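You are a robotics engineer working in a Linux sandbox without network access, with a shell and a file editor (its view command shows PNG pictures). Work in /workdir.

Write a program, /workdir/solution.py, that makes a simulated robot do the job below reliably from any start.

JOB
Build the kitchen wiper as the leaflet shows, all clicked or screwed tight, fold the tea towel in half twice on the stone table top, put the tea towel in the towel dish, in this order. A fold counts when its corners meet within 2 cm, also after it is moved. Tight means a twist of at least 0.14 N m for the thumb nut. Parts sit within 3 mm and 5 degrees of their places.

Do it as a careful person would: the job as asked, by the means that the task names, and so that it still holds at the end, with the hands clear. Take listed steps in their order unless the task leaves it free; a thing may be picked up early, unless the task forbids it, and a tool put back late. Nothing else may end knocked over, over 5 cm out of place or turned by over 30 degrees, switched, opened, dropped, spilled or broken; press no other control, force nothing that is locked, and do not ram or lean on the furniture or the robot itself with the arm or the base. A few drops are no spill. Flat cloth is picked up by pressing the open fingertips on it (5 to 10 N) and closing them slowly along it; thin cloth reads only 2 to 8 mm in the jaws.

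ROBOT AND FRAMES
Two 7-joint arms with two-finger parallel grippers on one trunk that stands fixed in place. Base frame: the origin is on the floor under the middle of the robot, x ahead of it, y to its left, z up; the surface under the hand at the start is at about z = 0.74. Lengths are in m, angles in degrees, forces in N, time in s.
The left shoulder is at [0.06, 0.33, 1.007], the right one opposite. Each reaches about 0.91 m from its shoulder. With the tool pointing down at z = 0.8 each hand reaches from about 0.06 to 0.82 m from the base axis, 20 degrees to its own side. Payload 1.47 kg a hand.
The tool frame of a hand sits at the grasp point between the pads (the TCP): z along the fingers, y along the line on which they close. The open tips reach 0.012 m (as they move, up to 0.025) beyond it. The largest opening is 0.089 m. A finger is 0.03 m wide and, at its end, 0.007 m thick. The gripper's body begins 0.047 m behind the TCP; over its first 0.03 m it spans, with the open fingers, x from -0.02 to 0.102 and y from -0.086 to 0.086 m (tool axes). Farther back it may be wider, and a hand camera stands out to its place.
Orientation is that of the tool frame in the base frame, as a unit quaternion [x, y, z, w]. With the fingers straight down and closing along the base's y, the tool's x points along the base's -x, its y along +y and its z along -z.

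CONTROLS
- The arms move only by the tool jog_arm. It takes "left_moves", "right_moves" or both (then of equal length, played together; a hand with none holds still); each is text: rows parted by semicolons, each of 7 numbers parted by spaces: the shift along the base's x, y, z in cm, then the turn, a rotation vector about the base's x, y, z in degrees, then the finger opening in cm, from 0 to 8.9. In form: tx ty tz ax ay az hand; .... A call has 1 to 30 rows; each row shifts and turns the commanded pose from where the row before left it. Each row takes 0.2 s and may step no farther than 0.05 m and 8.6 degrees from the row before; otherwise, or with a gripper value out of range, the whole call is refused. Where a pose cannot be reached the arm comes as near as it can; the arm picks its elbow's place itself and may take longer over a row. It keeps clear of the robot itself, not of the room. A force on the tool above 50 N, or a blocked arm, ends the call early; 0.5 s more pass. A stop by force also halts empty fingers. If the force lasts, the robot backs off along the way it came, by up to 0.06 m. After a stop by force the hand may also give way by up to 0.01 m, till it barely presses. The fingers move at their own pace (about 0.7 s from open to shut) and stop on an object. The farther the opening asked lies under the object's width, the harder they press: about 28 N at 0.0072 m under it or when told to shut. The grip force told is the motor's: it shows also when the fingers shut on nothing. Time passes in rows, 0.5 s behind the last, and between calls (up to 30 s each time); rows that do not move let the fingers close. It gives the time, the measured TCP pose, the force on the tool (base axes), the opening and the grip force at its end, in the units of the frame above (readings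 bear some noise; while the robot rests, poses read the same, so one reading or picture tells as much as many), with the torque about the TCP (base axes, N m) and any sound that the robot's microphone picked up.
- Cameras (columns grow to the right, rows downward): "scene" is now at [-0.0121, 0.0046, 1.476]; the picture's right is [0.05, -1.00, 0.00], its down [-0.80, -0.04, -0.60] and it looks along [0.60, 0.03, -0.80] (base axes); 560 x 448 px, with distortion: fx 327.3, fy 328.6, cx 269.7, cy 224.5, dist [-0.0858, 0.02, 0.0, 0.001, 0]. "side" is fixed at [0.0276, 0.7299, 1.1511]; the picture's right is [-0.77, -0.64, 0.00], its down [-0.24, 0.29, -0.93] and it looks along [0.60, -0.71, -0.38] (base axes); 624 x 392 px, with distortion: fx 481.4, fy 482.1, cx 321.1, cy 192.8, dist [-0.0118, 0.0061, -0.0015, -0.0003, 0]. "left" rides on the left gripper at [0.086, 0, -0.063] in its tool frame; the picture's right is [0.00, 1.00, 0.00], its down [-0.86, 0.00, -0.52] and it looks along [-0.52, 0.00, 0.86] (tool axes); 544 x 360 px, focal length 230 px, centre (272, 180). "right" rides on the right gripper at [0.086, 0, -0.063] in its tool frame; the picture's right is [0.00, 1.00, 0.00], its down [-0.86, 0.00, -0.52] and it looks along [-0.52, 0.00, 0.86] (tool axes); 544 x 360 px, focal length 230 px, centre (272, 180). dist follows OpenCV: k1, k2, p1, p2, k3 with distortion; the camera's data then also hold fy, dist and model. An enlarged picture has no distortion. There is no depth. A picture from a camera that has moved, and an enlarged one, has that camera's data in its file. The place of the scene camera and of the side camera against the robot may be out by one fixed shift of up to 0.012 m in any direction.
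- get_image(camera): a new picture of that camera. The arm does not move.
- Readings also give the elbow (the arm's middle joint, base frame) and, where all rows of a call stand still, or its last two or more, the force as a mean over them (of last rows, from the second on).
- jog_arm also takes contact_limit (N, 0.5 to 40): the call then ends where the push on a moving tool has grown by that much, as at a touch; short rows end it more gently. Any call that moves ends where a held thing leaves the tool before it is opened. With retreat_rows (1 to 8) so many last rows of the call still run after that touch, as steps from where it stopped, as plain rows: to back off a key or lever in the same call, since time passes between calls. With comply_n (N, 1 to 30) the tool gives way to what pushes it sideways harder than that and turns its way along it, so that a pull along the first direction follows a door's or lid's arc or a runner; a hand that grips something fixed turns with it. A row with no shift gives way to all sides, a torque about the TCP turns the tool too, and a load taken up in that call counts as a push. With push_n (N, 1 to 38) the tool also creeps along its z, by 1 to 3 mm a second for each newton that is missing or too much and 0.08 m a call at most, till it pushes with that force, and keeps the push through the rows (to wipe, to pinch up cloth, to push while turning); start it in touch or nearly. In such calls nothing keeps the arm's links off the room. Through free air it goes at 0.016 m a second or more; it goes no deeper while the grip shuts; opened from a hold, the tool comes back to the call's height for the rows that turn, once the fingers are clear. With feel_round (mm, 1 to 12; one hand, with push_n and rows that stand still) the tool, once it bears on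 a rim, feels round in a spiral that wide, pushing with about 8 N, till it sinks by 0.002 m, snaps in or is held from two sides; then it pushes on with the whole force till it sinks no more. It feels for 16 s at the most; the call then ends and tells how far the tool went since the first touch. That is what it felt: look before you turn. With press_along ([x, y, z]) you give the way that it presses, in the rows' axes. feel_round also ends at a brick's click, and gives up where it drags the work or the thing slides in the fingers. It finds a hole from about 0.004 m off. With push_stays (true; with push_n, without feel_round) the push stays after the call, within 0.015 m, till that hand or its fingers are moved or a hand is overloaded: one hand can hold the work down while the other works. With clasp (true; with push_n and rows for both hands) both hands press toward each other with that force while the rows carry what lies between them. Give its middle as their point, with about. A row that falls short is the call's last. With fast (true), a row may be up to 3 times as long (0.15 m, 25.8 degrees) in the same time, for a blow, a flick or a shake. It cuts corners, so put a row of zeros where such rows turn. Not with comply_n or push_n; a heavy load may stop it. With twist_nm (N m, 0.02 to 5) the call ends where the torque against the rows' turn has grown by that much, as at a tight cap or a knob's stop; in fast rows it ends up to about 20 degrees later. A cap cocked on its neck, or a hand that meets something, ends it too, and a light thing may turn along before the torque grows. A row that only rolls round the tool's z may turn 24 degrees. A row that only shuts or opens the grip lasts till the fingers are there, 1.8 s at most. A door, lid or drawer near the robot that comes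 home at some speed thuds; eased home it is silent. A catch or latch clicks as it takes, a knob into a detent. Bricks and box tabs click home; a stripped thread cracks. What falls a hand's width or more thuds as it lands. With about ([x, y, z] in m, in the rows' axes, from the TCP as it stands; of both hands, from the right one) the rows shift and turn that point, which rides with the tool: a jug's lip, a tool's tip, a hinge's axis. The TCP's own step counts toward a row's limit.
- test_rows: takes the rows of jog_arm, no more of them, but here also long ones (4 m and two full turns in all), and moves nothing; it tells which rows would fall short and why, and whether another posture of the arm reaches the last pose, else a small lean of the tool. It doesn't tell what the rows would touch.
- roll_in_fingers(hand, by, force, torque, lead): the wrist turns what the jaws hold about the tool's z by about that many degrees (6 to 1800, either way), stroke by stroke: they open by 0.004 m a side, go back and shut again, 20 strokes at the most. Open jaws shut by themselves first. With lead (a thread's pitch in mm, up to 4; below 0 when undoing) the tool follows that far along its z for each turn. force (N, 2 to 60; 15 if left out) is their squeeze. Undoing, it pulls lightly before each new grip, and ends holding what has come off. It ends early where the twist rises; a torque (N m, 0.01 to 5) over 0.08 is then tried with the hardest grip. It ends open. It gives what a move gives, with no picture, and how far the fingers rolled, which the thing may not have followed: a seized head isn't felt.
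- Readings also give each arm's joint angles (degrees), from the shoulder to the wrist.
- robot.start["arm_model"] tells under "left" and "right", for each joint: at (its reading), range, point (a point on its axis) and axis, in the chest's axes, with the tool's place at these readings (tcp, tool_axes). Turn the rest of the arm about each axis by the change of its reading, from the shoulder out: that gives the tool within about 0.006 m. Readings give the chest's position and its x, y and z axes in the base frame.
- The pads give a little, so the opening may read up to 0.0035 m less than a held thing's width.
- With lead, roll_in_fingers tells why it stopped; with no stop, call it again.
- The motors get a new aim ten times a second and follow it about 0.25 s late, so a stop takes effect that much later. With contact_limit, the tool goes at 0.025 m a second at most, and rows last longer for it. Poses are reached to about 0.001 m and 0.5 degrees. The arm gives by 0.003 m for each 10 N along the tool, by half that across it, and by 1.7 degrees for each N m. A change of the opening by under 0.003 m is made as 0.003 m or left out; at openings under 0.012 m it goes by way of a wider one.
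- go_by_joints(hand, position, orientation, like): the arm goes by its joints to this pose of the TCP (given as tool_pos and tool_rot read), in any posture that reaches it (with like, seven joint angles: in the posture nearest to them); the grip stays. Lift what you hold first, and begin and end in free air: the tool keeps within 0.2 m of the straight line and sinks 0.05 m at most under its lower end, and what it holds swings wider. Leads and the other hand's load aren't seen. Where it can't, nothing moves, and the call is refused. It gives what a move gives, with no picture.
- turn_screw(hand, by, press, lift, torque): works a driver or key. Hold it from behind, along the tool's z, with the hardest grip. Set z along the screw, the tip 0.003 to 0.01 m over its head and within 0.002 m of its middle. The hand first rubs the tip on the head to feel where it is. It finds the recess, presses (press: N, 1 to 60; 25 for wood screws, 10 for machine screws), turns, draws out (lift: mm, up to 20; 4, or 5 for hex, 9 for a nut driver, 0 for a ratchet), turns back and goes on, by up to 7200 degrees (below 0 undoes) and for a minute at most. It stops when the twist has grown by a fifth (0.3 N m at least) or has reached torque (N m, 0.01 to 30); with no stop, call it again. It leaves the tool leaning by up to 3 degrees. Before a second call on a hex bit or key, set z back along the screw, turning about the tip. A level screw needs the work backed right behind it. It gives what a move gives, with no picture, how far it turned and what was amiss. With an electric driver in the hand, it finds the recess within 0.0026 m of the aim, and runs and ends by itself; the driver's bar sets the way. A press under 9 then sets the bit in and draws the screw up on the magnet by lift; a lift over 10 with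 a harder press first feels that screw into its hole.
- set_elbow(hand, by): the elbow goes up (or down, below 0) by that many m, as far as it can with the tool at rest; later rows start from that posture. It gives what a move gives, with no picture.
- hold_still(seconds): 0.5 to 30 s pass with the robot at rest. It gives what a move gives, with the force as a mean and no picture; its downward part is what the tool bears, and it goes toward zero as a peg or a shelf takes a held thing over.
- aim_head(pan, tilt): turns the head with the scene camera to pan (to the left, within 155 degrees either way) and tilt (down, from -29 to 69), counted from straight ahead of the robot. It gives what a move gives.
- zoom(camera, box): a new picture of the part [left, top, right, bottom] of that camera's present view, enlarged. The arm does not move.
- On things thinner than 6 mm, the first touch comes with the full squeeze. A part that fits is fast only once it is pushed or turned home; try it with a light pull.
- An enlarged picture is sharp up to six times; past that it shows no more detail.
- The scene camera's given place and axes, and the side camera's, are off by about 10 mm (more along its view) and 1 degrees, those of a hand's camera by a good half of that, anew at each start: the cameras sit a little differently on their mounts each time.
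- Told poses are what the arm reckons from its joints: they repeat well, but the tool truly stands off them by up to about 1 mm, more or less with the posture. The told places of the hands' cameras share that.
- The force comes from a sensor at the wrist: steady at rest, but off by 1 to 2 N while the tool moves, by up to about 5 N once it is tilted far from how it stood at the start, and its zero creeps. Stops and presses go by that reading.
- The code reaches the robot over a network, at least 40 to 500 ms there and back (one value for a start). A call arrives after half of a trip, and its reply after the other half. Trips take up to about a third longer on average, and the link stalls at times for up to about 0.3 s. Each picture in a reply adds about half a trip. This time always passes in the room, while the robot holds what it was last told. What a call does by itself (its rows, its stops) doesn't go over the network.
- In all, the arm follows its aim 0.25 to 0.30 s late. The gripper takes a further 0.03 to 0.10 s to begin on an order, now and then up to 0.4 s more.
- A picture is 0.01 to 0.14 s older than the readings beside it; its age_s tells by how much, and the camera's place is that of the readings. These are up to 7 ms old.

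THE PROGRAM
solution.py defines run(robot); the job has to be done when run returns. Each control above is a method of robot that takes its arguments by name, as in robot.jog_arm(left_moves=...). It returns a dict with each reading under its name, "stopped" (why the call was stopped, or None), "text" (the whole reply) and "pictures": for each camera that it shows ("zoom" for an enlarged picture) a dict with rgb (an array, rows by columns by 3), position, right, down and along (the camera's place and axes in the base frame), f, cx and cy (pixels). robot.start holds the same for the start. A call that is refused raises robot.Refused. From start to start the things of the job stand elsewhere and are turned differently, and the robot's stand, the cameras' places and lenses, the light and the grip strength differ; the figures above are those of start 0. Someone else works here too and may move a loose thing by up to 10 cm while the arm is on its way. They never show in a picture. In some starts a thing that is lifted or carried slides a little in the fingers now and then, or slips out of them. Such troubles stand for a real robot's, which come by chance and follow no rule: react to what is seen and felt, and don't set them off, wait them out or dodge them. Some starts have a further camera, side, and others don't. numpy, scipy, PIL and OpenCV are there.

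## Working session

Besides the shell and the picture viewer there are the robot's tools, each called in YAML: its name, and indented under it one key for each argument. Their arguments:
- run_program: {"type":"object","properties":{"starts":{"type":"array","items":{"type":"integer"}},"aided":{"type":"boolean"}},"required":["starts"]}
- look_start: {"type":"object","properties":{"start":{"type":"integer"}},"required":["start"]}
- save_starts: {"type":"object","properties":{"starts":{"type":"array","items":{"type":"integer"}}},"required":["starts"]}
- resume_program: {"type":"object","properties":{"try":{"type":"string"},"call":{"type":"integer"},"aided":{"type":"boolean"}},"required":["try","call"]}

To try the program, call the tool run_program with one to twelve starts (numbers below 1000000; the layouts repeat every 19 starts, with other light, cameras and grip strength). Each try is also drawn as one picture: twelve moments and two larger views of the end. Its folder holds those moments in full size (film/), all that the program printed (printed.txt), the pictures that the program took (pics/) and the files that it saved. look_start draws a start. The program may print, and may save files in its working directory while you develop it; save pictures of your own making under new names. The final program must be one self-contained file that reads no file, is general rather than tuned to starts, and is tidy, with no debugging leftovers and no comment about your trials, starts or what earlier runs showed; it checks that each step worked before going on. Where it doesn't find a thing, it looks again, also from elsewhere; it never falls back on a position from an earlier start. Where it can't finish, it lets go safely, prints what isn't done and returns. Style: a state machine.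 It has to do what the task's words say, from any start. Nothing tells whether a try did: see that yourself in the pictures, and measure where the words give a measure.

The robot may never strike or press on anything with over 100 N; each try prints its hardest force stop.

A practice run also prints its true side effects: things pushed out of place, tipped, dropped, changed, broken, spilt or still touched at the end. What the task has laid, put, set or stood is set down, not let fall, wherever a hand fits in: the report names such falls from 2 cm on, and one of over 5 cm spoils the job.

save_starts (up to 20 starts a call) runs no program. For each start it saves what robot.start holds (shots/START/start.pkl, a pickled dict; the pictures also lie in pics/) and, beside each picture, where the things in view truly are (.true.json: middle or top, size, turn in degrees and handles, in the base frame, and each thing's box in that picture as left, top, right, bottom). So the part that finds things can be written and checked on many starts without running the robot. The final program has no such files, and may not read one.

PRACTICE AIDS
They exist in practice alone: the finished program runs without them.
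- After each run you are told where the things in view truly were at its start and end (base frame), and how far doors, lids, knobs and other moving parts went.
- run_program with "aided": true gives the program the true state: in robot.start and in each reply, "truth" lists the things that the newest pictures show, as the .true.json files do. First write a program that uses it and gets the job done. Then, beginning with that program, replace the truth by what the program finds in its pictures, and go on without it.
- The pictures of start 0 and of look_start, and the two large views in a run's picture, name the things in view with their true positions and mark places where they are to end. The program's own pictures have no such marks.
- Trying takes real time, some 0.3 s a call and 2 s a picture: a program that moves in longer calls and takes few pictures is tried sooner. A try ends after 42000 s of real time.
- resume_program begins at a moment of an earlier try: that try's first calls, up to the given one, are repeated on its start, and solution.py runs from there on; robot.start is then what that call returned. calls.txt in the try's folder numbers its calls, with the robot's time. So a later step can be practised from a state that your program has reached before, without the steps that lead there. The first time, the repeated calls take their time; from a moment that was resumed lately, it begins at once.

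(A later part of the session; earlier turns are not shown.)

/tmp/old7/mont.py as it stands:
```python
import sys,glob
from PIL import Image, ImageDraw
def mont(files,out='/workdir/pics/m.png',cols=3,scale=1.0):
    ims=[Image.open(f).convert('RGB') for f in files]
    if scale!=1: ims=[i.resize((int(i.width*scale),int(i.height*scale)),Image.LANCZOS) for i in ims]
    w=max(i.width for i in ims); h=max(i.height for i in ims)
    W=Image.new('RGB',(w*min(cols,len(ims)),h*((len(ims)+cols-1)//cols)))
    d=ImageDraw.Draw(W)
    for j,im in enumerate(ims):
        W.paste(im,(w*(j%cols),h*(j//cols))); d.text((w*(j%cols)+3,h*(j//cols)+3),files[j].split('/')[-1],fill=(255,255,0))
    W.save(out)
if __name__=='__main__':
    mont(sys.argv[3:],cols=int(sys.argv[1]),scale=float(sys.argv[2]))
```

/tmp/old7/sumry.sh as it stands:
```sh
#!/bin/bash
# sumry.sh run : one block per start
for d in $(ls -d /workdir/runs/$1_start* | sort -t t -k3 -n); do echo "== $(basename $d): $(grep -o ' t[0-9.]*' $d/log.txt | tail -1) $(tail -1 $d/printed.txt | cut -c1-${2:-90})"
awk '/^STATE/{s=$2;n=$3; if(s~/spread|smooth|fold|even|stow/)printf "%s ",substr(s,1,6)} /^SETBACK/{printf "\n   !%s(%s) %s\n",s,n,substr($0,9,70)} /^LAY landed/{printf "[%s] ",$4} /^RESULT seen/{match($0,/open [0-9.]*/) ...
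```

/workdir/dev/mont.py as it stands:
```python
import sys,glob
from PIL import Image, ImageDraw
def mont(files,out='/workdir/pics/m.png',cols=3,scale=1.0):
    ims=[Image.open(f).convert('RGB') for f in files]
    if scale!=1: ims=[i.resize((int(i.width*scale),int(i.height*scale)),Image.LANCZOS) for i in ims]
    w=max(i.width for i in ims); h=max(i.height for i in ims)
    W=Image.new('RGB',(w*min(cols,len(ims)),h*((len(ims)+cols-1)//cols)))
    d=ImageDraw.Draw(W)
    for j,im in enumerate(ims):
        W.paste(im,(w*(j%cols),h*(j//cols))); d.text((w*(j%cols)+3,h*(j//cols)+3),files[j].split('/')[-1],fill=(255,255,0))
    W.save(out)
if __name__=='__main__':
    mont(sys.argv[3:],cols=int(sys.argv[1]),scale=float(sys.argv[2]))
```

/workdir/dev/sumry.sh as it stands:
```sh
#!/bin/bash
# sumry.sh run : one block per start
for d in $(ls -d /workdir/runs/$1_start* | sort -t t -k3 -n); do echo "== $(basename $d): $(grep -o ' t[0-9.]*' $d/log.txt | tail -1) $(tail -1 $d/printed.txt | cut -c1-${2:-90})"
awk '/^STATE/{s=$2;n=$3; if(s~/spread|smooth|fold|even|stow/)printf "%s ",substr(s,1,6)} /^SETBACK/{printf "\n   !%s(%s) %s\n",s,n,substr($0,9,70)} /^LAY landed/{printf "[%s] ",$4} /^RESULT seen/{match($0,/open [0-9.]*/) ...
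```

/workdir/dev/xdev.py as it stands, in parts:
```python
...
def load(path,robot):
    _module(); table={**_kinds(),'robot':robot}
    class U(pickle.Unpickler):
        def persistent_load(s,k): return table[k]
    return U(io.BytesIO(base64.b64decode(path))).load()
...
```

```bash
cd /workdir/dev; ./sumry.sh 068; grep -n "DISH" p3_parts.py; grep -n "def tops" -A14 p3_parts.py
```

```text
== 068_start39:  t The wiper is built, and the folded tea towel lies in its dish.
.42 spread .46 spread .53 spread 
   !spread_towel(12) the left hand lost the towel
.32 spread .40 spread .49 spread .55 spread .52 spread .55 spread .68 spread .67 spread .63 spread .68 spread .70 spread .00 smooth .00 smooth fold_l .51 fold_c [8] .24 stow_t [13] .25 
== 068_start40:  t The wiper is built, and the folded tea towel lies in its dish.
   !take_part(9) the fingers missed the grip pad
.40 spread .46 spread 
   !spread_towel(12) the left hand did not pinch up the towel
.46 spread .54 spread .00 smooth .00 smooth .00 smooth fold_l .50 fold_c [8] .26 stow_t [10] .26 
== 068_start42:  t The wiper is built, and the folded tea towel lies in its dish.
.38 spread .66 spread .77 spread .77 smooth .72 spread .76 spread .00 smooth fold_l .51 fold_c [8] .24 stow_t [12] .25 
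== 068_start43:  t The wiper is built, and the folded tea towel lies in its dish.
.42 spread .51 spread .93 smooth .99 smooth fold_l .50 fold_c [7] .25 stow_t [9] .26 
== 068_start45:  t Not done: the first fold, the second fold, putting the tea towel in its dish.
.40 spread .46 spread .51 spread .91 smooth .95 smooth .94 smooth .92 smooth .92 smooth .92 spread .96 spread .99 smooth .99 smooth fold_l .50 fold_c [11] .26 stow_t [35] .27 spread .36 spread .37 spread .43 spread 
== 068_start46:  t Not done: putting the tea towel in its dish.
.40 spread .46 spread .97 smooth .99 smooth fold_l .50 fold_c [19] .26 stow_t [51] .28 even_o 
   !even_out_towel(12) the fingers met something on their way to the towel
.28 even_o 
   !even_out_towel(12) the fingers met something on their way to the towel
   !find_dish(12) the towel dish was not found
   !find_dish(12) the towel dish was not found
   !find_dish(12) the towel dish was not found
   !find_dish(12) the towel dish was not found
   !find_dish(12) the towel dish was not found
   !find_dish(12) the towel dish was not found
== 068_start47:  t Not done: the first fold, the second fold, putting the tea towel in its dish.
   !take_part(5) the fingers missed the black button
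.40 spread .46 spread .55 spread .98 smooth .98 smooth .99 smooth fold_l .50 fold_c [13] .25 even_o [14] .24 stow_t [79] .28 spread 
   !spread_towel(12) no hand can get at the tea towel
.29 spread 
   !spread_towel(12) no hand can get at the tea towel
.28 spread 
   !spread_towel(12) no hand can get at the tea towel
.29 spread 
   !spread_towel(12) no hand can get at the tea towel
.28 spread 
   !spread_towel(12) no hand can get at the tea towel
.28 spread 
   !spread_towel(12) no hand can get at the tea towel
.28 spread 
   !spread_towel(12) no hand can get at the tea towel
.28 spread 
   !spread_towel(12) no hand can get at the tea towel
.28 spread 
   !spread_towel(12) no hand can get at the tea towel
.28 spread 
   !spread_towel(12) no hand can get at the tea towel
.28 spread 
   !spread_towel(12) no hand can get at the tea towel
.28 spread 
   !spread_towel(12) no hand can get at the tea towel
.28 spread 
   !spread_towel(12) no hand can get at the tea towel
.29 spread 
   !spread_towel(12) no hand can get at the tea towel
.29 spread 
   !spread_towel(12) no hand can get at the tea towel
.28 spread 
   !spread_towel(12) no hand can get at the tea towel
.28 spread 
== 068_start48:  t The wiper is built, and the folded tea towel lies in its dish.
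.33 spread .39 spread .50 spread .89 smooth .90 spread .95 smooth .97 smooth .98 smooth fold_l .50 fold_c [9] .25 stow_t [16] .26 
== 068_start51:  t The wiper is built, and the folded tea towel lies in its dish.
.39 spread .50 spread .90 spread .91 smooth .97 spread .97 spread .99 smooth .99 smooth .99 smooth fold_l .50 fold_c [10] .24 stow_t [11] .24 
== 068_start52:  t Not done: putting the tea towel in its dish.
.40 spread .45 spread .83 spread .85 spread .97 smooth .97 smooth .97 spread .96 spread .91 smooth .98 smooth .99 smooth fold_l .50 fold_c [6] 
   !find_dish(12) the right hand did not get where it was sent
   !find_dish(12) the right hand did not get where it was sent
   !find_dish(12) the right hand did not get where it was sent
   !find_dish(12) the right hand did not get where it was sent
   !find_dish(12) the right hand did not get where it was sent
   !find_dish(12) the right hand did not get where it was sent
   !find_dish(12) the right hand did not get where it was sent
== 068_start55:  t The wiper is built, and the folded tea towel lies in its dish.
   !take_part(11) the fingers missed the hanging eyelet
.36 spread .40 spread .51 spread .89 smooth .89 spread .85 spread .00 smooth fold_l .50 fold_c [8] .26 stow_t [9] .26 
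== 068_start56:  t Not done: the first fold, the second fold, putting the tea towel in its dish.
   !take_part(11) the fingers missed the hanging eyelet
.41 spread .72 spread .77 spread .99 spread 
   !spread_towel(12) the left hand lost the towel
.28 spread .85 spread .92 smooth .95 spread .00 spread .93 smooth .93 spread .96 spread .99 spread .99 smooth .00 smooth 
114:DISH_SOLID = np.vstack([ring(radius, z, x, y, 24) for x, y in itertools.product((-57, 57), (-20, 20))
116:DISH = Kind("towel dish", 1, Shape([DISH_SOLID], (DARK,), play=1.5 * MM),
117:            [DISH_SOLID, block((-160, 160), (-35, 35), (28, 36))], "black", 33, 194, long_axis=0, reversible=True)
67:    def tops(self):
68-        """Points that cover the top of each of its solids."""
69-        points = []
70-        for solid in self.body:
71-            outline = solid[hull_order(solid[:, :2] / MM), :2]
72-            grid = np.stack(np.meshgrid(*(np.linspace(low, high, math.ceil((high - low) / 0.003) + 1)
73-                                          for low, high in zip(outline.min(axis=0), outline.max(axis=0)))), axis=-1)
74-            grid = np.vstack([outline, grid.reshape(-1, 2)])
75-            grid = grid[inside_convex(outline / MM, grid / MM, 0.1)]
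76-            points.append(np.c_[grid, np.full(len(grid), solid[:, 2].max())])
77-        return np.vstack(points)
78-
79-
80-def round_kind(name, count, profile, mixes, colour, shape=None, **grip):
81-    solid = turned(profile)
--
136:    def tops(self):
137-        return self.frame.world(self.kind.tops)
138-
139-    def covers(self, point):
140-        return np.hypot(*(self.tops - point)[:, :2].T).min() < 4 * MM
141-
142-
143-@dataclass(frozen=True, eq=False)
144-class Seat:
145-    """A step of the leaflet: a part's place on the head, and the turns that it may have there.
146-
147-    `entry` is the height over that place at which the part first meets its pegs, and `rest` the
148-    greatest height at which it is on them. `aside` is where to hold it so that the hand camera
149-    can see past it, and `press_at` where the fingers can press on it without meeting the handle.
150-    """
```

```bash
cd /workdir/dev; ls ../runs/068_start45/ | grep seen | tr '\n' ' '; python3 mont.py 4 0.8 $(ls ../runs/068_start45/s*_seen.png | sed -n 3,14p); grep -e RESULT -e '  lay' -e span -e edges -e slack -e tow -e tauten ../runs/068_start45/log.txt | cut -c1-170 | sed -n 5,50p
```

```text
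s01_seen.png s02_seen.png s03_seen.png s04_seen.png s05_seen.png s06_seen.png s07_seen.png s08_seen.png s09_seen.png s10_seen.png s11_seen.png s12_seen.png s13_seen.png s14_seen.png s15_seen.png s16_seen.png s17_seen.png s18_seen.png   edges [(2.01, True, 0.225), (0.96, True, 0.179), (0.77, False, 0.315), (0.73, False, 0.275), (0.71, False, 0.298), (0.71, False, 0.357), (0.66, False, 0.221), (0.66, Fa
CHECKPOINT 514 look_at_towel
STATE look_at_towel 12 
RESULT seen [ 0.619 -0.277] open 0.46/0.47 merits [(0.94, 1.6), (0.94, 2.1)] edges 27 true [77, 249, 245, 166, 287, 204] top 45
STATE spread_towel 12 
  edges [(2.3, True, 0.258), (1.39, True, 0.228), (1.16, True, 0.193), (1.15, True, 0.188), (0.86, False, 0.335), (0.81, False, 0.283), (0.79, False, 0.302), (0.72, False
  tow [ 0.6223 -0.2267  0.741 ] [0.554  0.0449 0.741 ] 14.36237603648696 0.062 0.004
CHECKPOINT 530 look_at_towel
STATE look_at_towel 12 
RESULT seen [ 0.577 -0.022] open 0.51/0.52 merits [(0.94, 1.1), (0.93, 2.0)] edges 32 true [80, 254, 257, 167, 280, 226] top 40
STATE spread_towel 12 
  edges [(2.28, True, 0.258), (1.3, True, 0.214), (1.29, True, 0.208), (1.06, True, 0.174), (1.05, True, 0.168), (0.89, False, 0.342), (0.87, False, 0.305), (0.84, False,
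  lay [ 0.655 -0.     0.747] 0 -22 tried 2
  span 0.2011 0.1986
CHECKPOINT 587 look_at_towel
STATE look_at_towel 12 
RESULT seen [0.551 0.02 ] open 0.91/0.88 merits [(0.95, 0.8), (0.94, 1.2)] edges 35 true [254, 239, 318, 319, 402, 403] top 22
  slack [-2.6, 42.8, -0.2, 28.0, 22.5, 32.7] [0.1, 0.1, 0.94, 0.95]
STATE smooth_towel 12 
  slack [-2.6, 42.8, -0.2, 28.0, 22.5, 32.7] [0.1, 0.1, 0.94, 0.95]
  tautened (1, 2)
CHECKPOINT 611 look_at_towel
STATE look_at_towel 12 
RESULT seen [0.551 0.03 ] open 0.95/0.96 merits [(0.95, 1.0), (0.85, 1.4), (0.9, 1.2)] edges 39 true [253, 244, 317, 354, 402, 432] top 18
  slack [8.5, 4.5, 0.5, 30.7, 27.6, 6.9] [0.1, 0.85, 0.9, 0.95]
STATE smooth_towel 12 
  slack [8.5, 4.5, 0.5, 30.7, 27.6, 6.9] [0.1, 0.85, 0.9, 0.95]
  tautened (3, 0)
CHECKPOINT 632 look_at_towel
STATE look_at_towel 12 
RESULT seen [0.561 0.029] open 0.94/0.94 merits [(0.84, 3.7), (0.72, 0.9), (0.89, 1.5)] edges 41 true [251, 245, 318, 348, 401, 428] top 17
  slack [10.5, 10.4, 1.5, 20.6, 25.8, 6.7] [0.1, 0.72, 0.89, 0.84]
STATE smooth_towel 12 
  slack [10.5, 10.4, 1.5, 20.6, 25.8, 6.7] [0.1, 0.72, 0.89, 0.84]
  tautened (0, 2)
CHECKPOINT 655 look_at_towel
STATE look_at_towel 12 
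RESULT seen [0.564 0.031] open 0.92/0.94 merits [(0.82, 3.9), (0.88, 0.8), (0.82, 4.2)] edges 34 true [252, 247, 308, 354, 412, 416] top 18
  slack [16.1, 1.5, -0.2, 30.4, 16.4, 19.4] [0.1, 0.88, 0.82, 0.82]
STATE smooth_towel 12 
  slack [16.1, 1.5, -0.2, 30.4, 16.4, 19.4] [0.1, 0.88, 0.82, 0.82]
  tautened (3, 0)
CHECKPOINT 679 look_at_towel
STATE look_at_towel 12 
RESULT seen [0.573 0.026] open 0.92/0.93 merits [(0.82, 3.0), (0.93, 0.8), (0.84, 3.9)] edges 34 true [251, 245, 317, 345, 409, 418] top 18
  slack [9.7, 8.9, 1.7, 19.7, 12.7, 17.3] [0.1, 0.93, 0.84, 0.82]
```

View /workdir/pics/m.png

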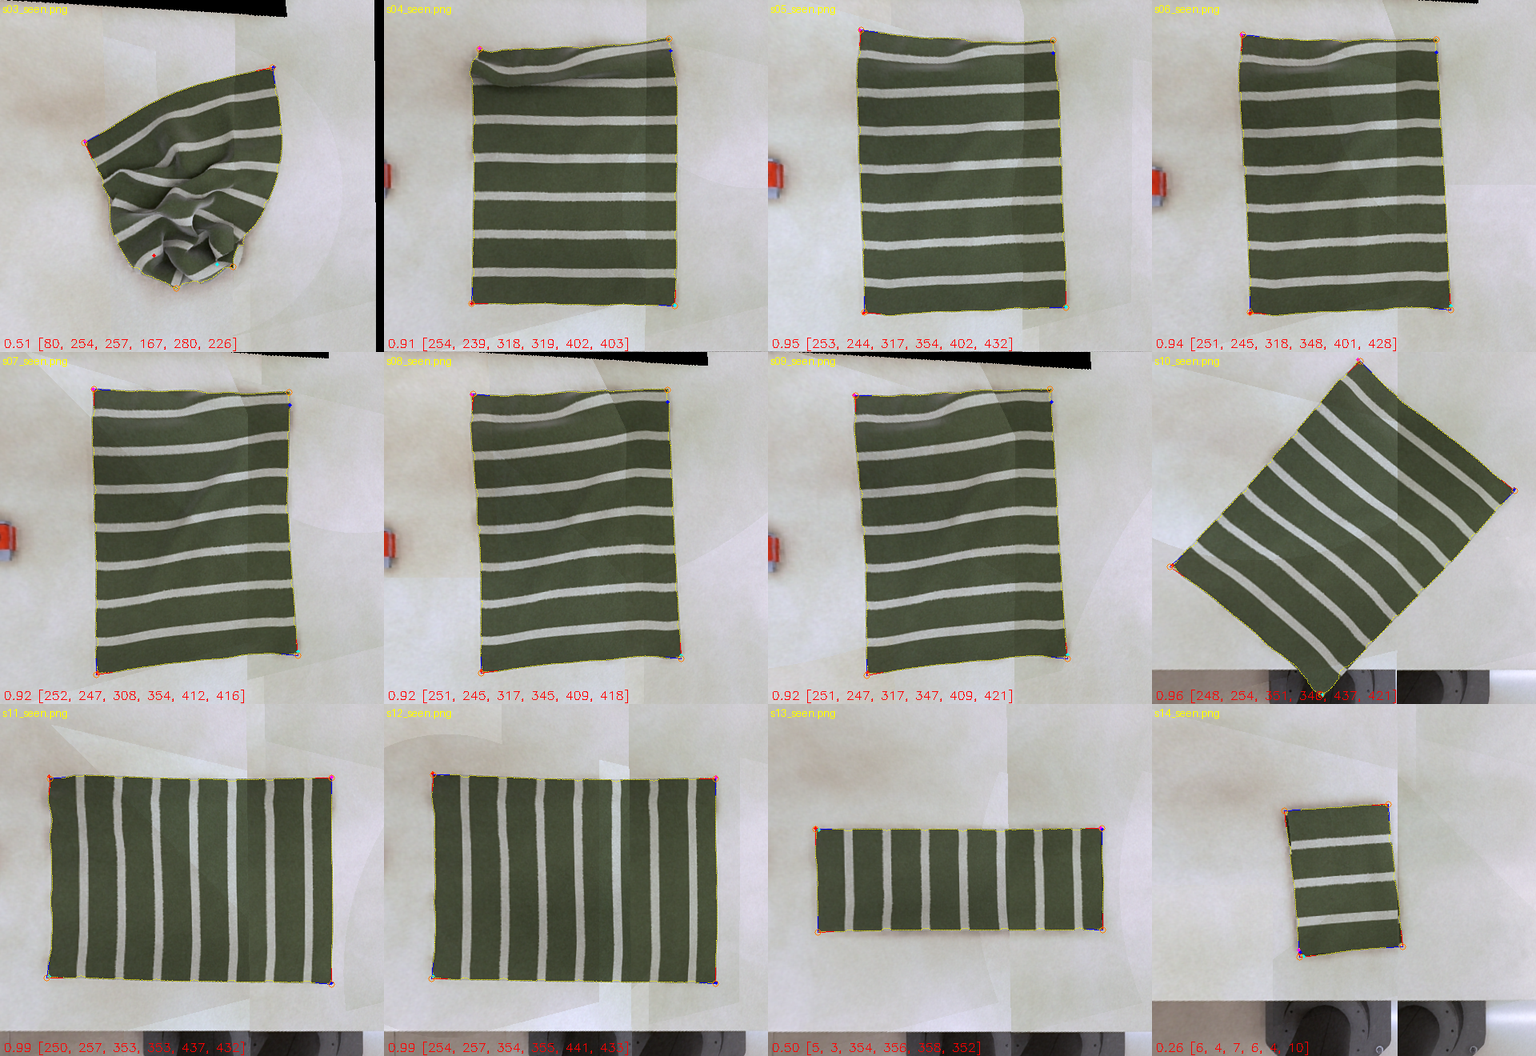

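```bash
cd /workdir/runs; for s in 45 46 47 48 43; do echo == $s; grep -e '^LAY' -e '  haul' -e '  size' -e 'STATE \(stow\|even\|fold_c\)' 068_start$s/log.txt | cut -c1-175 | head -24; done
```

```text
== 45
  size [355.7897 125.6314 358.3964 126.2319]
STATE fold_crosswise 12 
  haul [ 0.55  -0.1    0.754] 0 180 270 115
LAY hang max 21 ahead [-11. -12.  -3.  -3.] side [61. 45. 53. 53.] z [75. 62. 67. 70.] 0.004 [0.607, -0.598]
LAY hauled max 11 ahead [-154. -156. -151. -147.] side [56. 51. 55. 57.] z [4. 4. 2. 1.] 0.004 [0.607, -0.598]
LAY landed max 11 ahead [-162. -164. -159. -156.] side [54. 48. 53. 55.] z [4. 4. 2. 1.] 0.004 [0.607, -0.598]
  size [127.3134 183.8155 127.8322 177.1793]
STATE stow_towel 12 
  haul [ 0.6719 -0.593   0.758 ] 5 97 95 110
LAY hang max 35 ahead [ 5.  0. 10. 10.] side [80. 57. 62. 58.] z [94. 68. 71. 70.] 0.0045 [0.607, -0.598]
LAY hauled max 34 ahead [-100. -124. -120. -116.] side [79. 55. 59. 58.] z [ 7. 11.  6.  5.] 0.0045 [0.607, -0.598]
LAY landed max 35 ahead [-133. -158. -153. -148.] side [79. 54. 57. 57.] z [ 8. 11.  6.  5.] 0.0045 [0.607, -0.598]
  size [123.094  182.6438 150.8567 182.955 ]
== 46
  size [355.5727 126.738  353.4446 126.823 ]
STATE fold_crosswise 12 
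  haul [ 0.55  -0.1    0.754] 0 180 270 115
LAY hang max 24 ahead [-11. -10.  -7.  -2.] side [66. 45. 56. 59.] z [77. 65. 66. 71.] 0.0044 [0.633, -0.375]
LAY hauled max 19 ahead [-148. -156. -152. -148.] side [66. 49. 58. 59.] z [2. 6. 2. 1.] 0.0044 [0.633, -0.375]
LAY landed max 19 ahead [-156. -164. -160. -156.] side [64. 47. 56. 57.] z [2. 6. 2. 1.] 0.0044 [0.633, -0.375]
  size [123.8453 185.2396 133.142  178.971 ]
STATE stow_towel 12 
  haul [ 0.701  -0.3794  0.758 ] -4 -85 -94 95
LAY hang max 69 ahead [-40.  -1.   3.   8.] side [92. 56. 67. 61.] z [107.  68.  70.  68.] 0.0039 [0.633, -0.375]
LAY hauled max 50 ahead [ -95. -129. -125. -124.] side [91. 59. 66. 64.] z [26. 10.  7.  5.] 0.0039 [0.633, -0.375]
LAY landed max 51 ahead [-122. -158. -153. -152.] side [92. 58. 66. 65.] z [25. 10.  7.  5.] 0.0039 [0.633, -0.375]
  size [138.4195 155.3223 161.9203 193.5412]
STATE even_out_towel 12 
  haul [ 0.55  -0.1    0.754] 0 -95 -90 92
  size [137.7631 155.1825 161.4019 191.0257]
STATE even_out_towel 12 
  haul [ 0.55  -0.1    0.754] 0 -96 -90 92
== 47
  size [358.6192 125.4356 355.0346 126.7185]
STATE fold_crosswise 12 
  haul [ 0.598 -0.1    0.754] 0 180 270 116
LAY hang max 25 ahead [ -8.   6. -13. -18.] side [44. 44. 56. 41.] z [63. 66. 76. 64.] 0.0043 [0.63, -0.602]
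LAY hauled max 12 ahead [-152. -150. -147. -154.] side [43. 45. 52. 42.] z [2. 1. 5. 4.] 0.0043 [0.63, -0.602]
LAY landed max 13 ahead [-162. -159. -157. -163.] side [41. 44. 51. 40.] z [2. 1. 6. 4.] 0.0043 [0.63, -0.602]
  size [124.0128 175.1607 136.4724 167.7975]
STATE even_out_towel 12 
  haul [ 0.598 -0.1    0.754] 0 -84 -90 75
LAY hang max 40 ahead [ -8.  16. -16. -24.] side [56. 53. 62. 47.] z [67. 67. 80. 66.] 0.0041 [0.63, -0.602]
LAY hauled max 14 ahead [-152. -150. -147. -156.] side [54. 55. 56. 46.] z [2. 1. 5. 3.] 0.0041 [0.63, -0.602]
LAY landed max 14 ahead [-160. -158. -155. -164.] side [54. 55. 57. 46.] z [2. 1. 5. 3.] 0.0041 [0.63, -0.602]
  size [125.3031 177.1066 132.9443 166.8766]
STATE stow_towel 12 
  haul [ 0.6985 -0.5929  0.758 ] 8 95 98 110
LAY hang max 74 ahead [ 5.  8. 37. -7.] side [63. 59. 79. 57.] z [ 63.  61. 119.  64.] 0.0032 [0.63, -0.602]
LAY hauled max 76 ahead [-128. -125.  -70. -131.] side [62. 63. 92. 55.] z [ 7.  6. 38. 14.] 0.0032 [0.63, -0.602]
LAY landed max 79 ahead [-161. -157. -100. -163.] side [59. 60. 91. 51.] z [ 7.  6. 39. 13.] 0.0032 [0.63, -0.602]
  size [134.3338 161.8306 166.7147 182.3905]
== 48
  size [357.3333 125.4551 355.8014 126.9929]
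STATE fold_crosswise 12 
  haul [ 0.55  -0.1    0.754] 0 179 270 115
LAY hang max 37 ahead [-22. -15.  -0.  11.] side [56. 44. 43. 43.] z [75. 63. 62. 66.] 0.0044 [0.664, -0.504]
LAY hauled max 10 ahead [-152. -154. -151. -149.] side [50. 48. 52. 53.] z [8. 8. 2. 1.] 0.0044 [0.664, -0.504]
LAY landed max 9 ahead [-160. -162. -160. -158.] side [50. 48. 51. 52.] z [8. 8. 2. 1.] 0.0044 [0.664, -0.504]
  size [125.5071 180.1503 128.8885 179.0612]
STATE stow_towel 12 
  haul [ 0.7332 -0.5128  0.758 ] -7 -86 -97 110
LAY hang max 39 ahead [-19. -14.   8.  16.] side [63. 52. 57. 53.] z [80. 68. 68. 67.] 0.0044 [0.664, -0.504]
LAY hauled max 16 ahead [-123. -127. -123. -120.] side [58. 53. 64. 64.] z [12. 13.  7.  5.] 0.0044 [0.664, -0.504]
LAY landed max 16 ahead [-154. -159. -154. -151.] side [58. 53. 65. 64.] z [12. 13.  7.  5.] 0.0044 [0.664, -0.504]
  size [127.4596 183.72   126.5987 180.2075]
== 43
  size [358.0094 126.4247 350.2091 126.2794]
STATE fold_crosswise 12 
  haul [ 0.502 -0.1    0.754] 0 180 270 114
LAY hang max 18 ahead [-13. -16. -10.  -0.] side [59. 47. 53. 52.] z [74. 63. 65. 69.] 0.0044 [0.6, -0.483]
LAY hauled max 7 ahead [-154. -154. -152. -149.] side [53. 52. 54. 55.] z [6. 4. 2. 1.] 0.0044 [0.6, -0.483]
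LAY landed max 7 ahead [-163. -163. -161. -158.] side [52. 52. 54. 54.] z [6. 4. 2. 1.] 0.0044 [0.6, -0.483]
  size [126.6788 179.888  127.1323 179.4871]
STATE stow_towel 12 
  haul [ 0.6682 -0.4822  0.758 ] 1 94 91 116
LAY hang max 22 ahead [ -9. -13.   0.   7.] side [68. 60. 68. 59.] z [79. 69. 70. 67.] 0.0044 [0.6, -0.483]
LAY hauled max 9 ahead [-124. -127. -124. -121.] side [66. 62. 66. 66.] z [11. 10.  7.  5.] 0.0044 [0.6, -0.483]
LAY landed max 9 ahead [-155. -157. -154. -151.] side [64. 60. 65. 64.] z [11. 10.  7.  5.] 0.0044 [0.6, -0.483]
  size [126.5082 182.5245 129.008  181.841 ]
```

```bash
cd /workdir; python3 - <<'E'
import json,glob
F={6:.24,11:.24,3:.29,5:.29,15:.29,16:.29,18:.29,0:.34,2:.34,7:.34,8:.34,10:.34,12:.34,4:.39,9:.39,13:.39,14:.39,17:.39,1:.44}
for s in range(19):
    D={}
    for f in glob.glob(f'shots/{s}/pics/*.true.json'):
        t=json.load(open(f)); t=t if isinstance(t,list) else t.get('things',t)
        for o in t:
            if 'dish' in o['name'] or 'leaflet' in o['name']: D[o['name']]=o
    d=D.get('towel dish'); l=[v for k,v in D.items() if 'leaf' in k]
    print(s,F[s],{k:v for k,v in d.items() if k not in('name','box','size')} if d else None, l and l[0].get('top',l[0].get('centre',l[0].get('middle'))))
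E
```

```text
0 0.34 {'top': [0.526, -0.503, 0.744], 'yaw': -99.0} []
1 0.44 {'top': [0.683, -0.496, 0.744], 'yaw': -88.0} []
2 0.34 {'top': [0.607, -0.492, 0.744], 'yaw': -104.0} []
3 0.29 {'top': [0.527, -0.444, 0.744], 'yaw': -98.0} []
4 0.39 {'top': [0.697, -0.456, 0.744], 'yaw': -106.0} []
5 0.29 {'top': [0.6, -0.483, 0.744], 'yaw': -89.0} []
6 0.24 {'top': [0.483, -0.445, 0.744], 'yaw': -84.0} []
7 0.34 {'top': [0.607, -0.598, 0.744], 'yaw': -81.0} []
8 0.34 {'top': [0.633, -0.375, 0.744], 'yaw': -99.0} []
9 0.39 {'top': [0.63, -0.602, 0.744], 'yaw': -74.0} []
10 0.34 {'top': [0.664, -0.504, 0.744], 'yaw': -104.0} []
11 0.24 {'top': [0.476, -0.46, 0.744], 'yaw': -110.0} []
12 0.34 {'top': [0.555, -0.493, 0.744], 'yaw': -86.0} []
13 0.39 {'top': [0.592, -0.456, 0.744], 'yaw': -92.0} []
14 0.39 {'top': [0.616, -0.408, 0.744], 'yaw': -95.0} []
15 0.29 {'top': [0.515, -0.453, 0.744], 'yaw': -107.0} []
16 0.29 {'top': [0.495, -0.45, 0.744], 'yaw': -111.0} []
17 0.39 {'top': [0.659, -0.486, 0.744], 'yaw': -77.0} []
18 0.29 {'top': [0.569, -0.433, 0.744], 'yaw': -93.0} []
```

```bash
cd /workdir/runs; for s in 45 43; do awk '/STATE stow_towel/{f=1} f{print; n++} n>16{exit}' 068_start$s/log.txt | cut -c1-220; done
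```

```text
STATE stow_towel 12 
  haul [ 0.6719 -0.593   0.758 ] 5 97 95 110
874 t1459.3 jog_ r 8  [ 0.5664 -0.0927  0.8227] y96.7 l4.1 F [-0.5 -0.7 -0.1] Tz 0.03 g 0.04 0.0 J1/28 
875 zoom right [69, 3, 464, 264]
  hover 0.028
876 t1460.5 jog_ r 1  [ 0.5656 -0.0918  0.7891] y96.9 l4.2 F [-0.2 -0.3  0.2] Tz 0.02 g 0.04 0.0 J2/26 
877 t1462.7 jog_ r 6 {'contact_limit': 3} [ 0.5661 -0.0914  0.7658] y96.7 l4.2 F [-0.5 -0.9  1.8] Tz 0.04 g 0.04 0.5 J2/26 stopped in row 6 (right hand): TOUCH
878 t1466.2 jog_ r 9  [ 0.5483 -0.0942  0.7693] y96.7 l3.9 F [ 0.1 -1.1  3.1] Tz 0.05 g 0.0047 28.3 J1/27 
879 t1472.9 jog_ r 30  [ 0.4198 -0.3766  0.9959] y95.6 l15.9 F [-0.2 -0.6  0. ] Tz 0.01 g 0.0045 27.7 J-19/13 
880 t1476.4 jog_ r 14  [ 0.3124 -0.6233  0.9945] y95.0 l30.0 F [-0.3 -0.8 -0.3] Tz -0.05 g 0.0045 27.4 J-33/-4 
881 t1478.1 jog_ r 5  [ 0.3126 -0.6229  0.9945] y95.1 l30.0 F [-0.1 -0.7 -0.2] Tz -0.04 g 0.0045 27.7 J-33/-4 
882 get_image scene None
LAY hang max 35 ahead [ 5.  0. 10. 10.] side [80. 57. 62. 58.] z [94. 68. 71. 70.] 0.0045 [0.607, -0.598]
883 t1481.1 jog_ r 10  [ 0.3123 -0.6228  0.835 ] y94.7 l29.8 F [-0.4 -0.9  0.2] Tz -0.04 g 0.0045 28.4 J-39/0 
884 t1487.8 jog_ r 30  [ 0.6387 -0.5948  0.8364] y95.0 l21.5 F [-0.8 -0.8 -0.4] Tz -0.01 g 0.0045 27.9 J-20/2 
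885 t1488.8 jog_ r 1  [ 0.6494 -0.594   0.836 ] y94.7 l20.3 F [-0.5 -0.8 -0.1] Tz 0.01 g 0.0045 27.7 J-20/2 
886 get_image scene None
STATE stow_towel 12 
  haul [ 0.6682 -0.4822  0.758 ] 1 94 91 116
664 t1335.0 jog_ r 8  [ 0.5168 -0.0954  0.8243] y94.0 l4.1 F [-2.2  0.6  1.7] Tz -0.01 g 0.0404 0.1 J1/27 
665 zoom right [85, 15, 453, 259]
  hover 0.018
666 t1337.1 jog_ r 1  [ 0.5178 -0.0955  0.79  ] y94.0 l4.1 F [-1.8  0.5  1.7] Tz -0.01 g 0.0404 0.1 J3/26 
667 t1339.6 jog_ r 6 {'contact_limit': 3} [ 0.5177 -0.0952  0.7664] y94.0 l4.2 F [-2.2  0.2  3.3] Tz -0.01 g 0.0404 0.3 J4/24 stopped in row 6 (right hand): TOUCH
668 t1343.4 jog_ r 9  [ 0.4996 -0.0961  0.7686] y94.5 l4.0 F [-1.8  0.7  3.3] Tz 0.01 g 0.0048 27.9 J3/25 
669 t1350.5 jog_ r 30  [ 0.3407 -0.3576  0.9952] y92.1 l20.2 F [-2.   0.9  1.5] Tz 0.04 g 0.0044 27.7 J-15/10 
670 t1353.1 jog_ r 8  [ 0.2637 -0.4881  0.9949] y91.0 l30.0 F [-2.3  0.8  1.4] Tz 0.05 g 0.0044 28.3 J-24/-2 
671 t1355.2 jog_ r 5  [ 0.2638 -0.4878  0.9948] y91.1 l30.0 F [-2.2  0.7  1.4] Tz 0.04 g 0.0044 28.1 J-24/-2 
672 get_image scene None
LAY hang max 22 ahead [ -9. -13.   0.   7.] side [68. 60. 68. 59.] z [79. 69. 70. 67.] 0.0044 [0.6, -0.483]
673 t1359.0 jog_ r 10  [ 0.2633 -0.4876  0.8347] y91.1 l30.0 F [-2.2  0.8  1.3] Tz 0.05 g 0.0044 27.9 J-24/-3 
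674 t1366.1 jog_ r 30  [ 0.5828 -0.4849  0.8352] y91.1 l30.1 F [-2.2  0.8  1.6] Tz 0.04 g 0.0044 27.7 J-14/1 
675 t1368.4 jog_ r 6  [ 0.6468 -0.4831  0.8357] y91.2 l24.3 F [-2.1  0.8  1.7] Tz 0.05 g 0.0044 27.5 J-12/0 
676 get_image scene None
```

```bash
cd /workdir/runs; for d in 06[3-8]_start*; do awk -v d=$d '/^STATE (stow|even|fold_c)/{s=substr($2,1,6)} /^LAY landed/{l=$0; sub(/LAY landed /,"",l); sub(/ \[[0-9.]*, -[0-9.]*\]$/,"",l); f=1} /^  size/&&f{print d,s,l,$0; f=0}' $d/log.txt; done | sed 's/_start/_/; s/\.[0-9][0-9]* / /g; s/\. / /g; s/  */ /g' | sort -k4 -n | tail -32 | cut -c1-170
```

```text
068_48 fold_c max 9 ahead [-160 -162 -160 -158.] side [50 48 51 52.] z [8 8 2 1.] 0 size [125 180 128 179.0612]
068_55 stow_t max 9 ahead [-155 -158 -155 -152.] side [55 53 56 56.] z [13 12 7 5.] 0 size [127 184 125 181.3589]
063_0 fold_c max 10 ahead [-161 -162 -160 -156.] side [53 51 55 57.] z [7 6 2 1.] 0 size [127 180 128 180.0108]
067_16 stow_t max 10 ahead [-155 -152 -156 -158.] side [68 67 66 59.] z [7 5 8 8.] 0 size [127 173 127 169.4815]
067_20 fold_c max 10 ahead [-157 -157 -156 -152.] side [64 59 59 57.] z [6 5 3 1.] 0 size [123 180 133 178.2503]
068_40 stow_t max 10 ahead [-154 -160 -157 -155.] side [67 59 66 65.] z [10 10 7 5.] 0 size [130 181 127 182.5621]
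068_51 fold_c max 10 ahead [-162 -156 -159 -163.] side [56 58 57 52.] z [2 2 6 6.] 0 size [126 174 127 167.6408]
066_5 fold_c max 11 ahead [-143 -135 -140 -143.] side [14 21 17 14.] z [2 2 5 3.] 0 size [123 176 129 166.6342]
067_20 stow_t max 11 ahead [-158 -158 -154 -150.] side [51 49 53 52.] z [12 10 7 5.] 0 size [126 184 127 181.0029]
068_45 fold_c max 11 ahead [-162 -164 -159 -156.] side [54 48 53 55.] z [4 4 2 1.] 0 size [127 183 127 177.1793]
068_51 stow_t max 11 ahead [-152 -147 -150 -155.] side [71 70 70 66.] z [ 7 5 11 11.] 0 size [127 174 127 169.9069]
063_18 stow_t max 12 ahead [-154 -158 -154 -150.] side [67 61 68 68.] z [10 10 6 5.] 0 size [128 185 127 178.1884]
063_8 fold_c max 12 ahead [-155 -156 -157 -155.] side [55 48 52 56.] z [11 10 2 1.] 0 size [124 180 128 178.5937]
067_11 stow_t max 12 ahead [-158 -155 -153 -158.] side [65 64 68 57.] z [7 5 8 9.] 0 size [129 175 126 169 ]
067_6 stow_t max 12 ahead [-154 -151 -158 -158.] side [69 69 62 59.] z [ 6 5 11 8.] 0 size [127 172 130 168.4698]
068_42 stow_t max 12 ahead [-154 -149 -154 -157.] side [59 59 59 51.] z [ 6 5 12 8.] 0 size [129 175 127 171.4441]
063_0 stow_t max 13 ahead [-155 -160 -155 -153.] side [65 57 68 67.] z [ 9 10 7 5.] 0 size [128 183 126 180.8634]
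066_18 fold_c max 13 ahead [-136 -131 -142 -143.] side [24 29 36 34.] z [2 1 2 1.] 0 size [128 174 136 166.0394]
066_6 stow_t max 13 ahead [-157 -161 -158 -154.] side [70 58 66 64.] z [ 8 10 7 5.] 0 size [127 180 122 177.8307]
068_39 stow_t max 13 ahead [-156 -153 -159 -161.] side [58 59 53 48.] z [7 5 7 7.] 0 size [129 173 127 172.5771]
068_47 fold_c max 13 ahead [-162 -159 -157 -163.] side [41 44 51 40.] z [2 1 6 4.] 0 size [124 175 136 167.7975]
068_47 even_o max 14 ahead [-160 -158 -155 -164.] side [54 55 57 46.] z [2 1 5 3.] 0 size [125 177 132 166.8766]
066_3 stow_t max 15 ahead [-154 -152 -154 -161.] side [66 66 70 57.] z [8 6 9 7.] 0 size [129 174 122 168.4261]
063_8 stow_t max 16 ahead [-151 -157 -154 -154.] side [70 56 65 65.] z [15 14 6 5.] 0 size [128 181 126 182.5408]
068_48 stow_t max 16 ahead [-154 -159 -154 -151.] side [58 53 65 64.] z [12 13 7 5.] 0 size [127 183 126 180.2075]
063_15 stow_t max 17 ahead [-149 -159 -154 -150.] side [68 55 68 65.] z [8 9 7 5.] 0 size [119 183 127 177.1498]
067_33 stow_t max 17 ahead [-151 -159 -155 -152.] side [72 58 67 64.] z [6 9 7 5.] 0 size [127 180 130 182.5463]
066_5 stow_t max 18 ahead [-159 -151 -149 -161.] side [55 57 63 50.] z [6 5 7 7.] 0 size [2093 2030 49 26.2331]
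068_46 fold_c max 19 ahead [-156 -164 -160 -156.] side [64 47 56 57.] z [2 6 2 1.] 0 size [123 185 133 178 ]
068_45 stow_t max 35 ahead [-133 -158 -153 -148.] side [79 54 57 57.] z [ 8 11 6 5.] 0 size [123 182 150 182 ]
068_46 stow_t max 51 ahead [-122 -158 -153 -152.] side [92 58 66 65.] z [25 10 7 5.] 0 size [138 155 161 193.5412]
068_47 stow_t max 79 ahead [-161 -157 -100 -163.] side [59 60 91 51.] z [ 7 6 39 13.] 0 size [134 161 166 182.3905]
```

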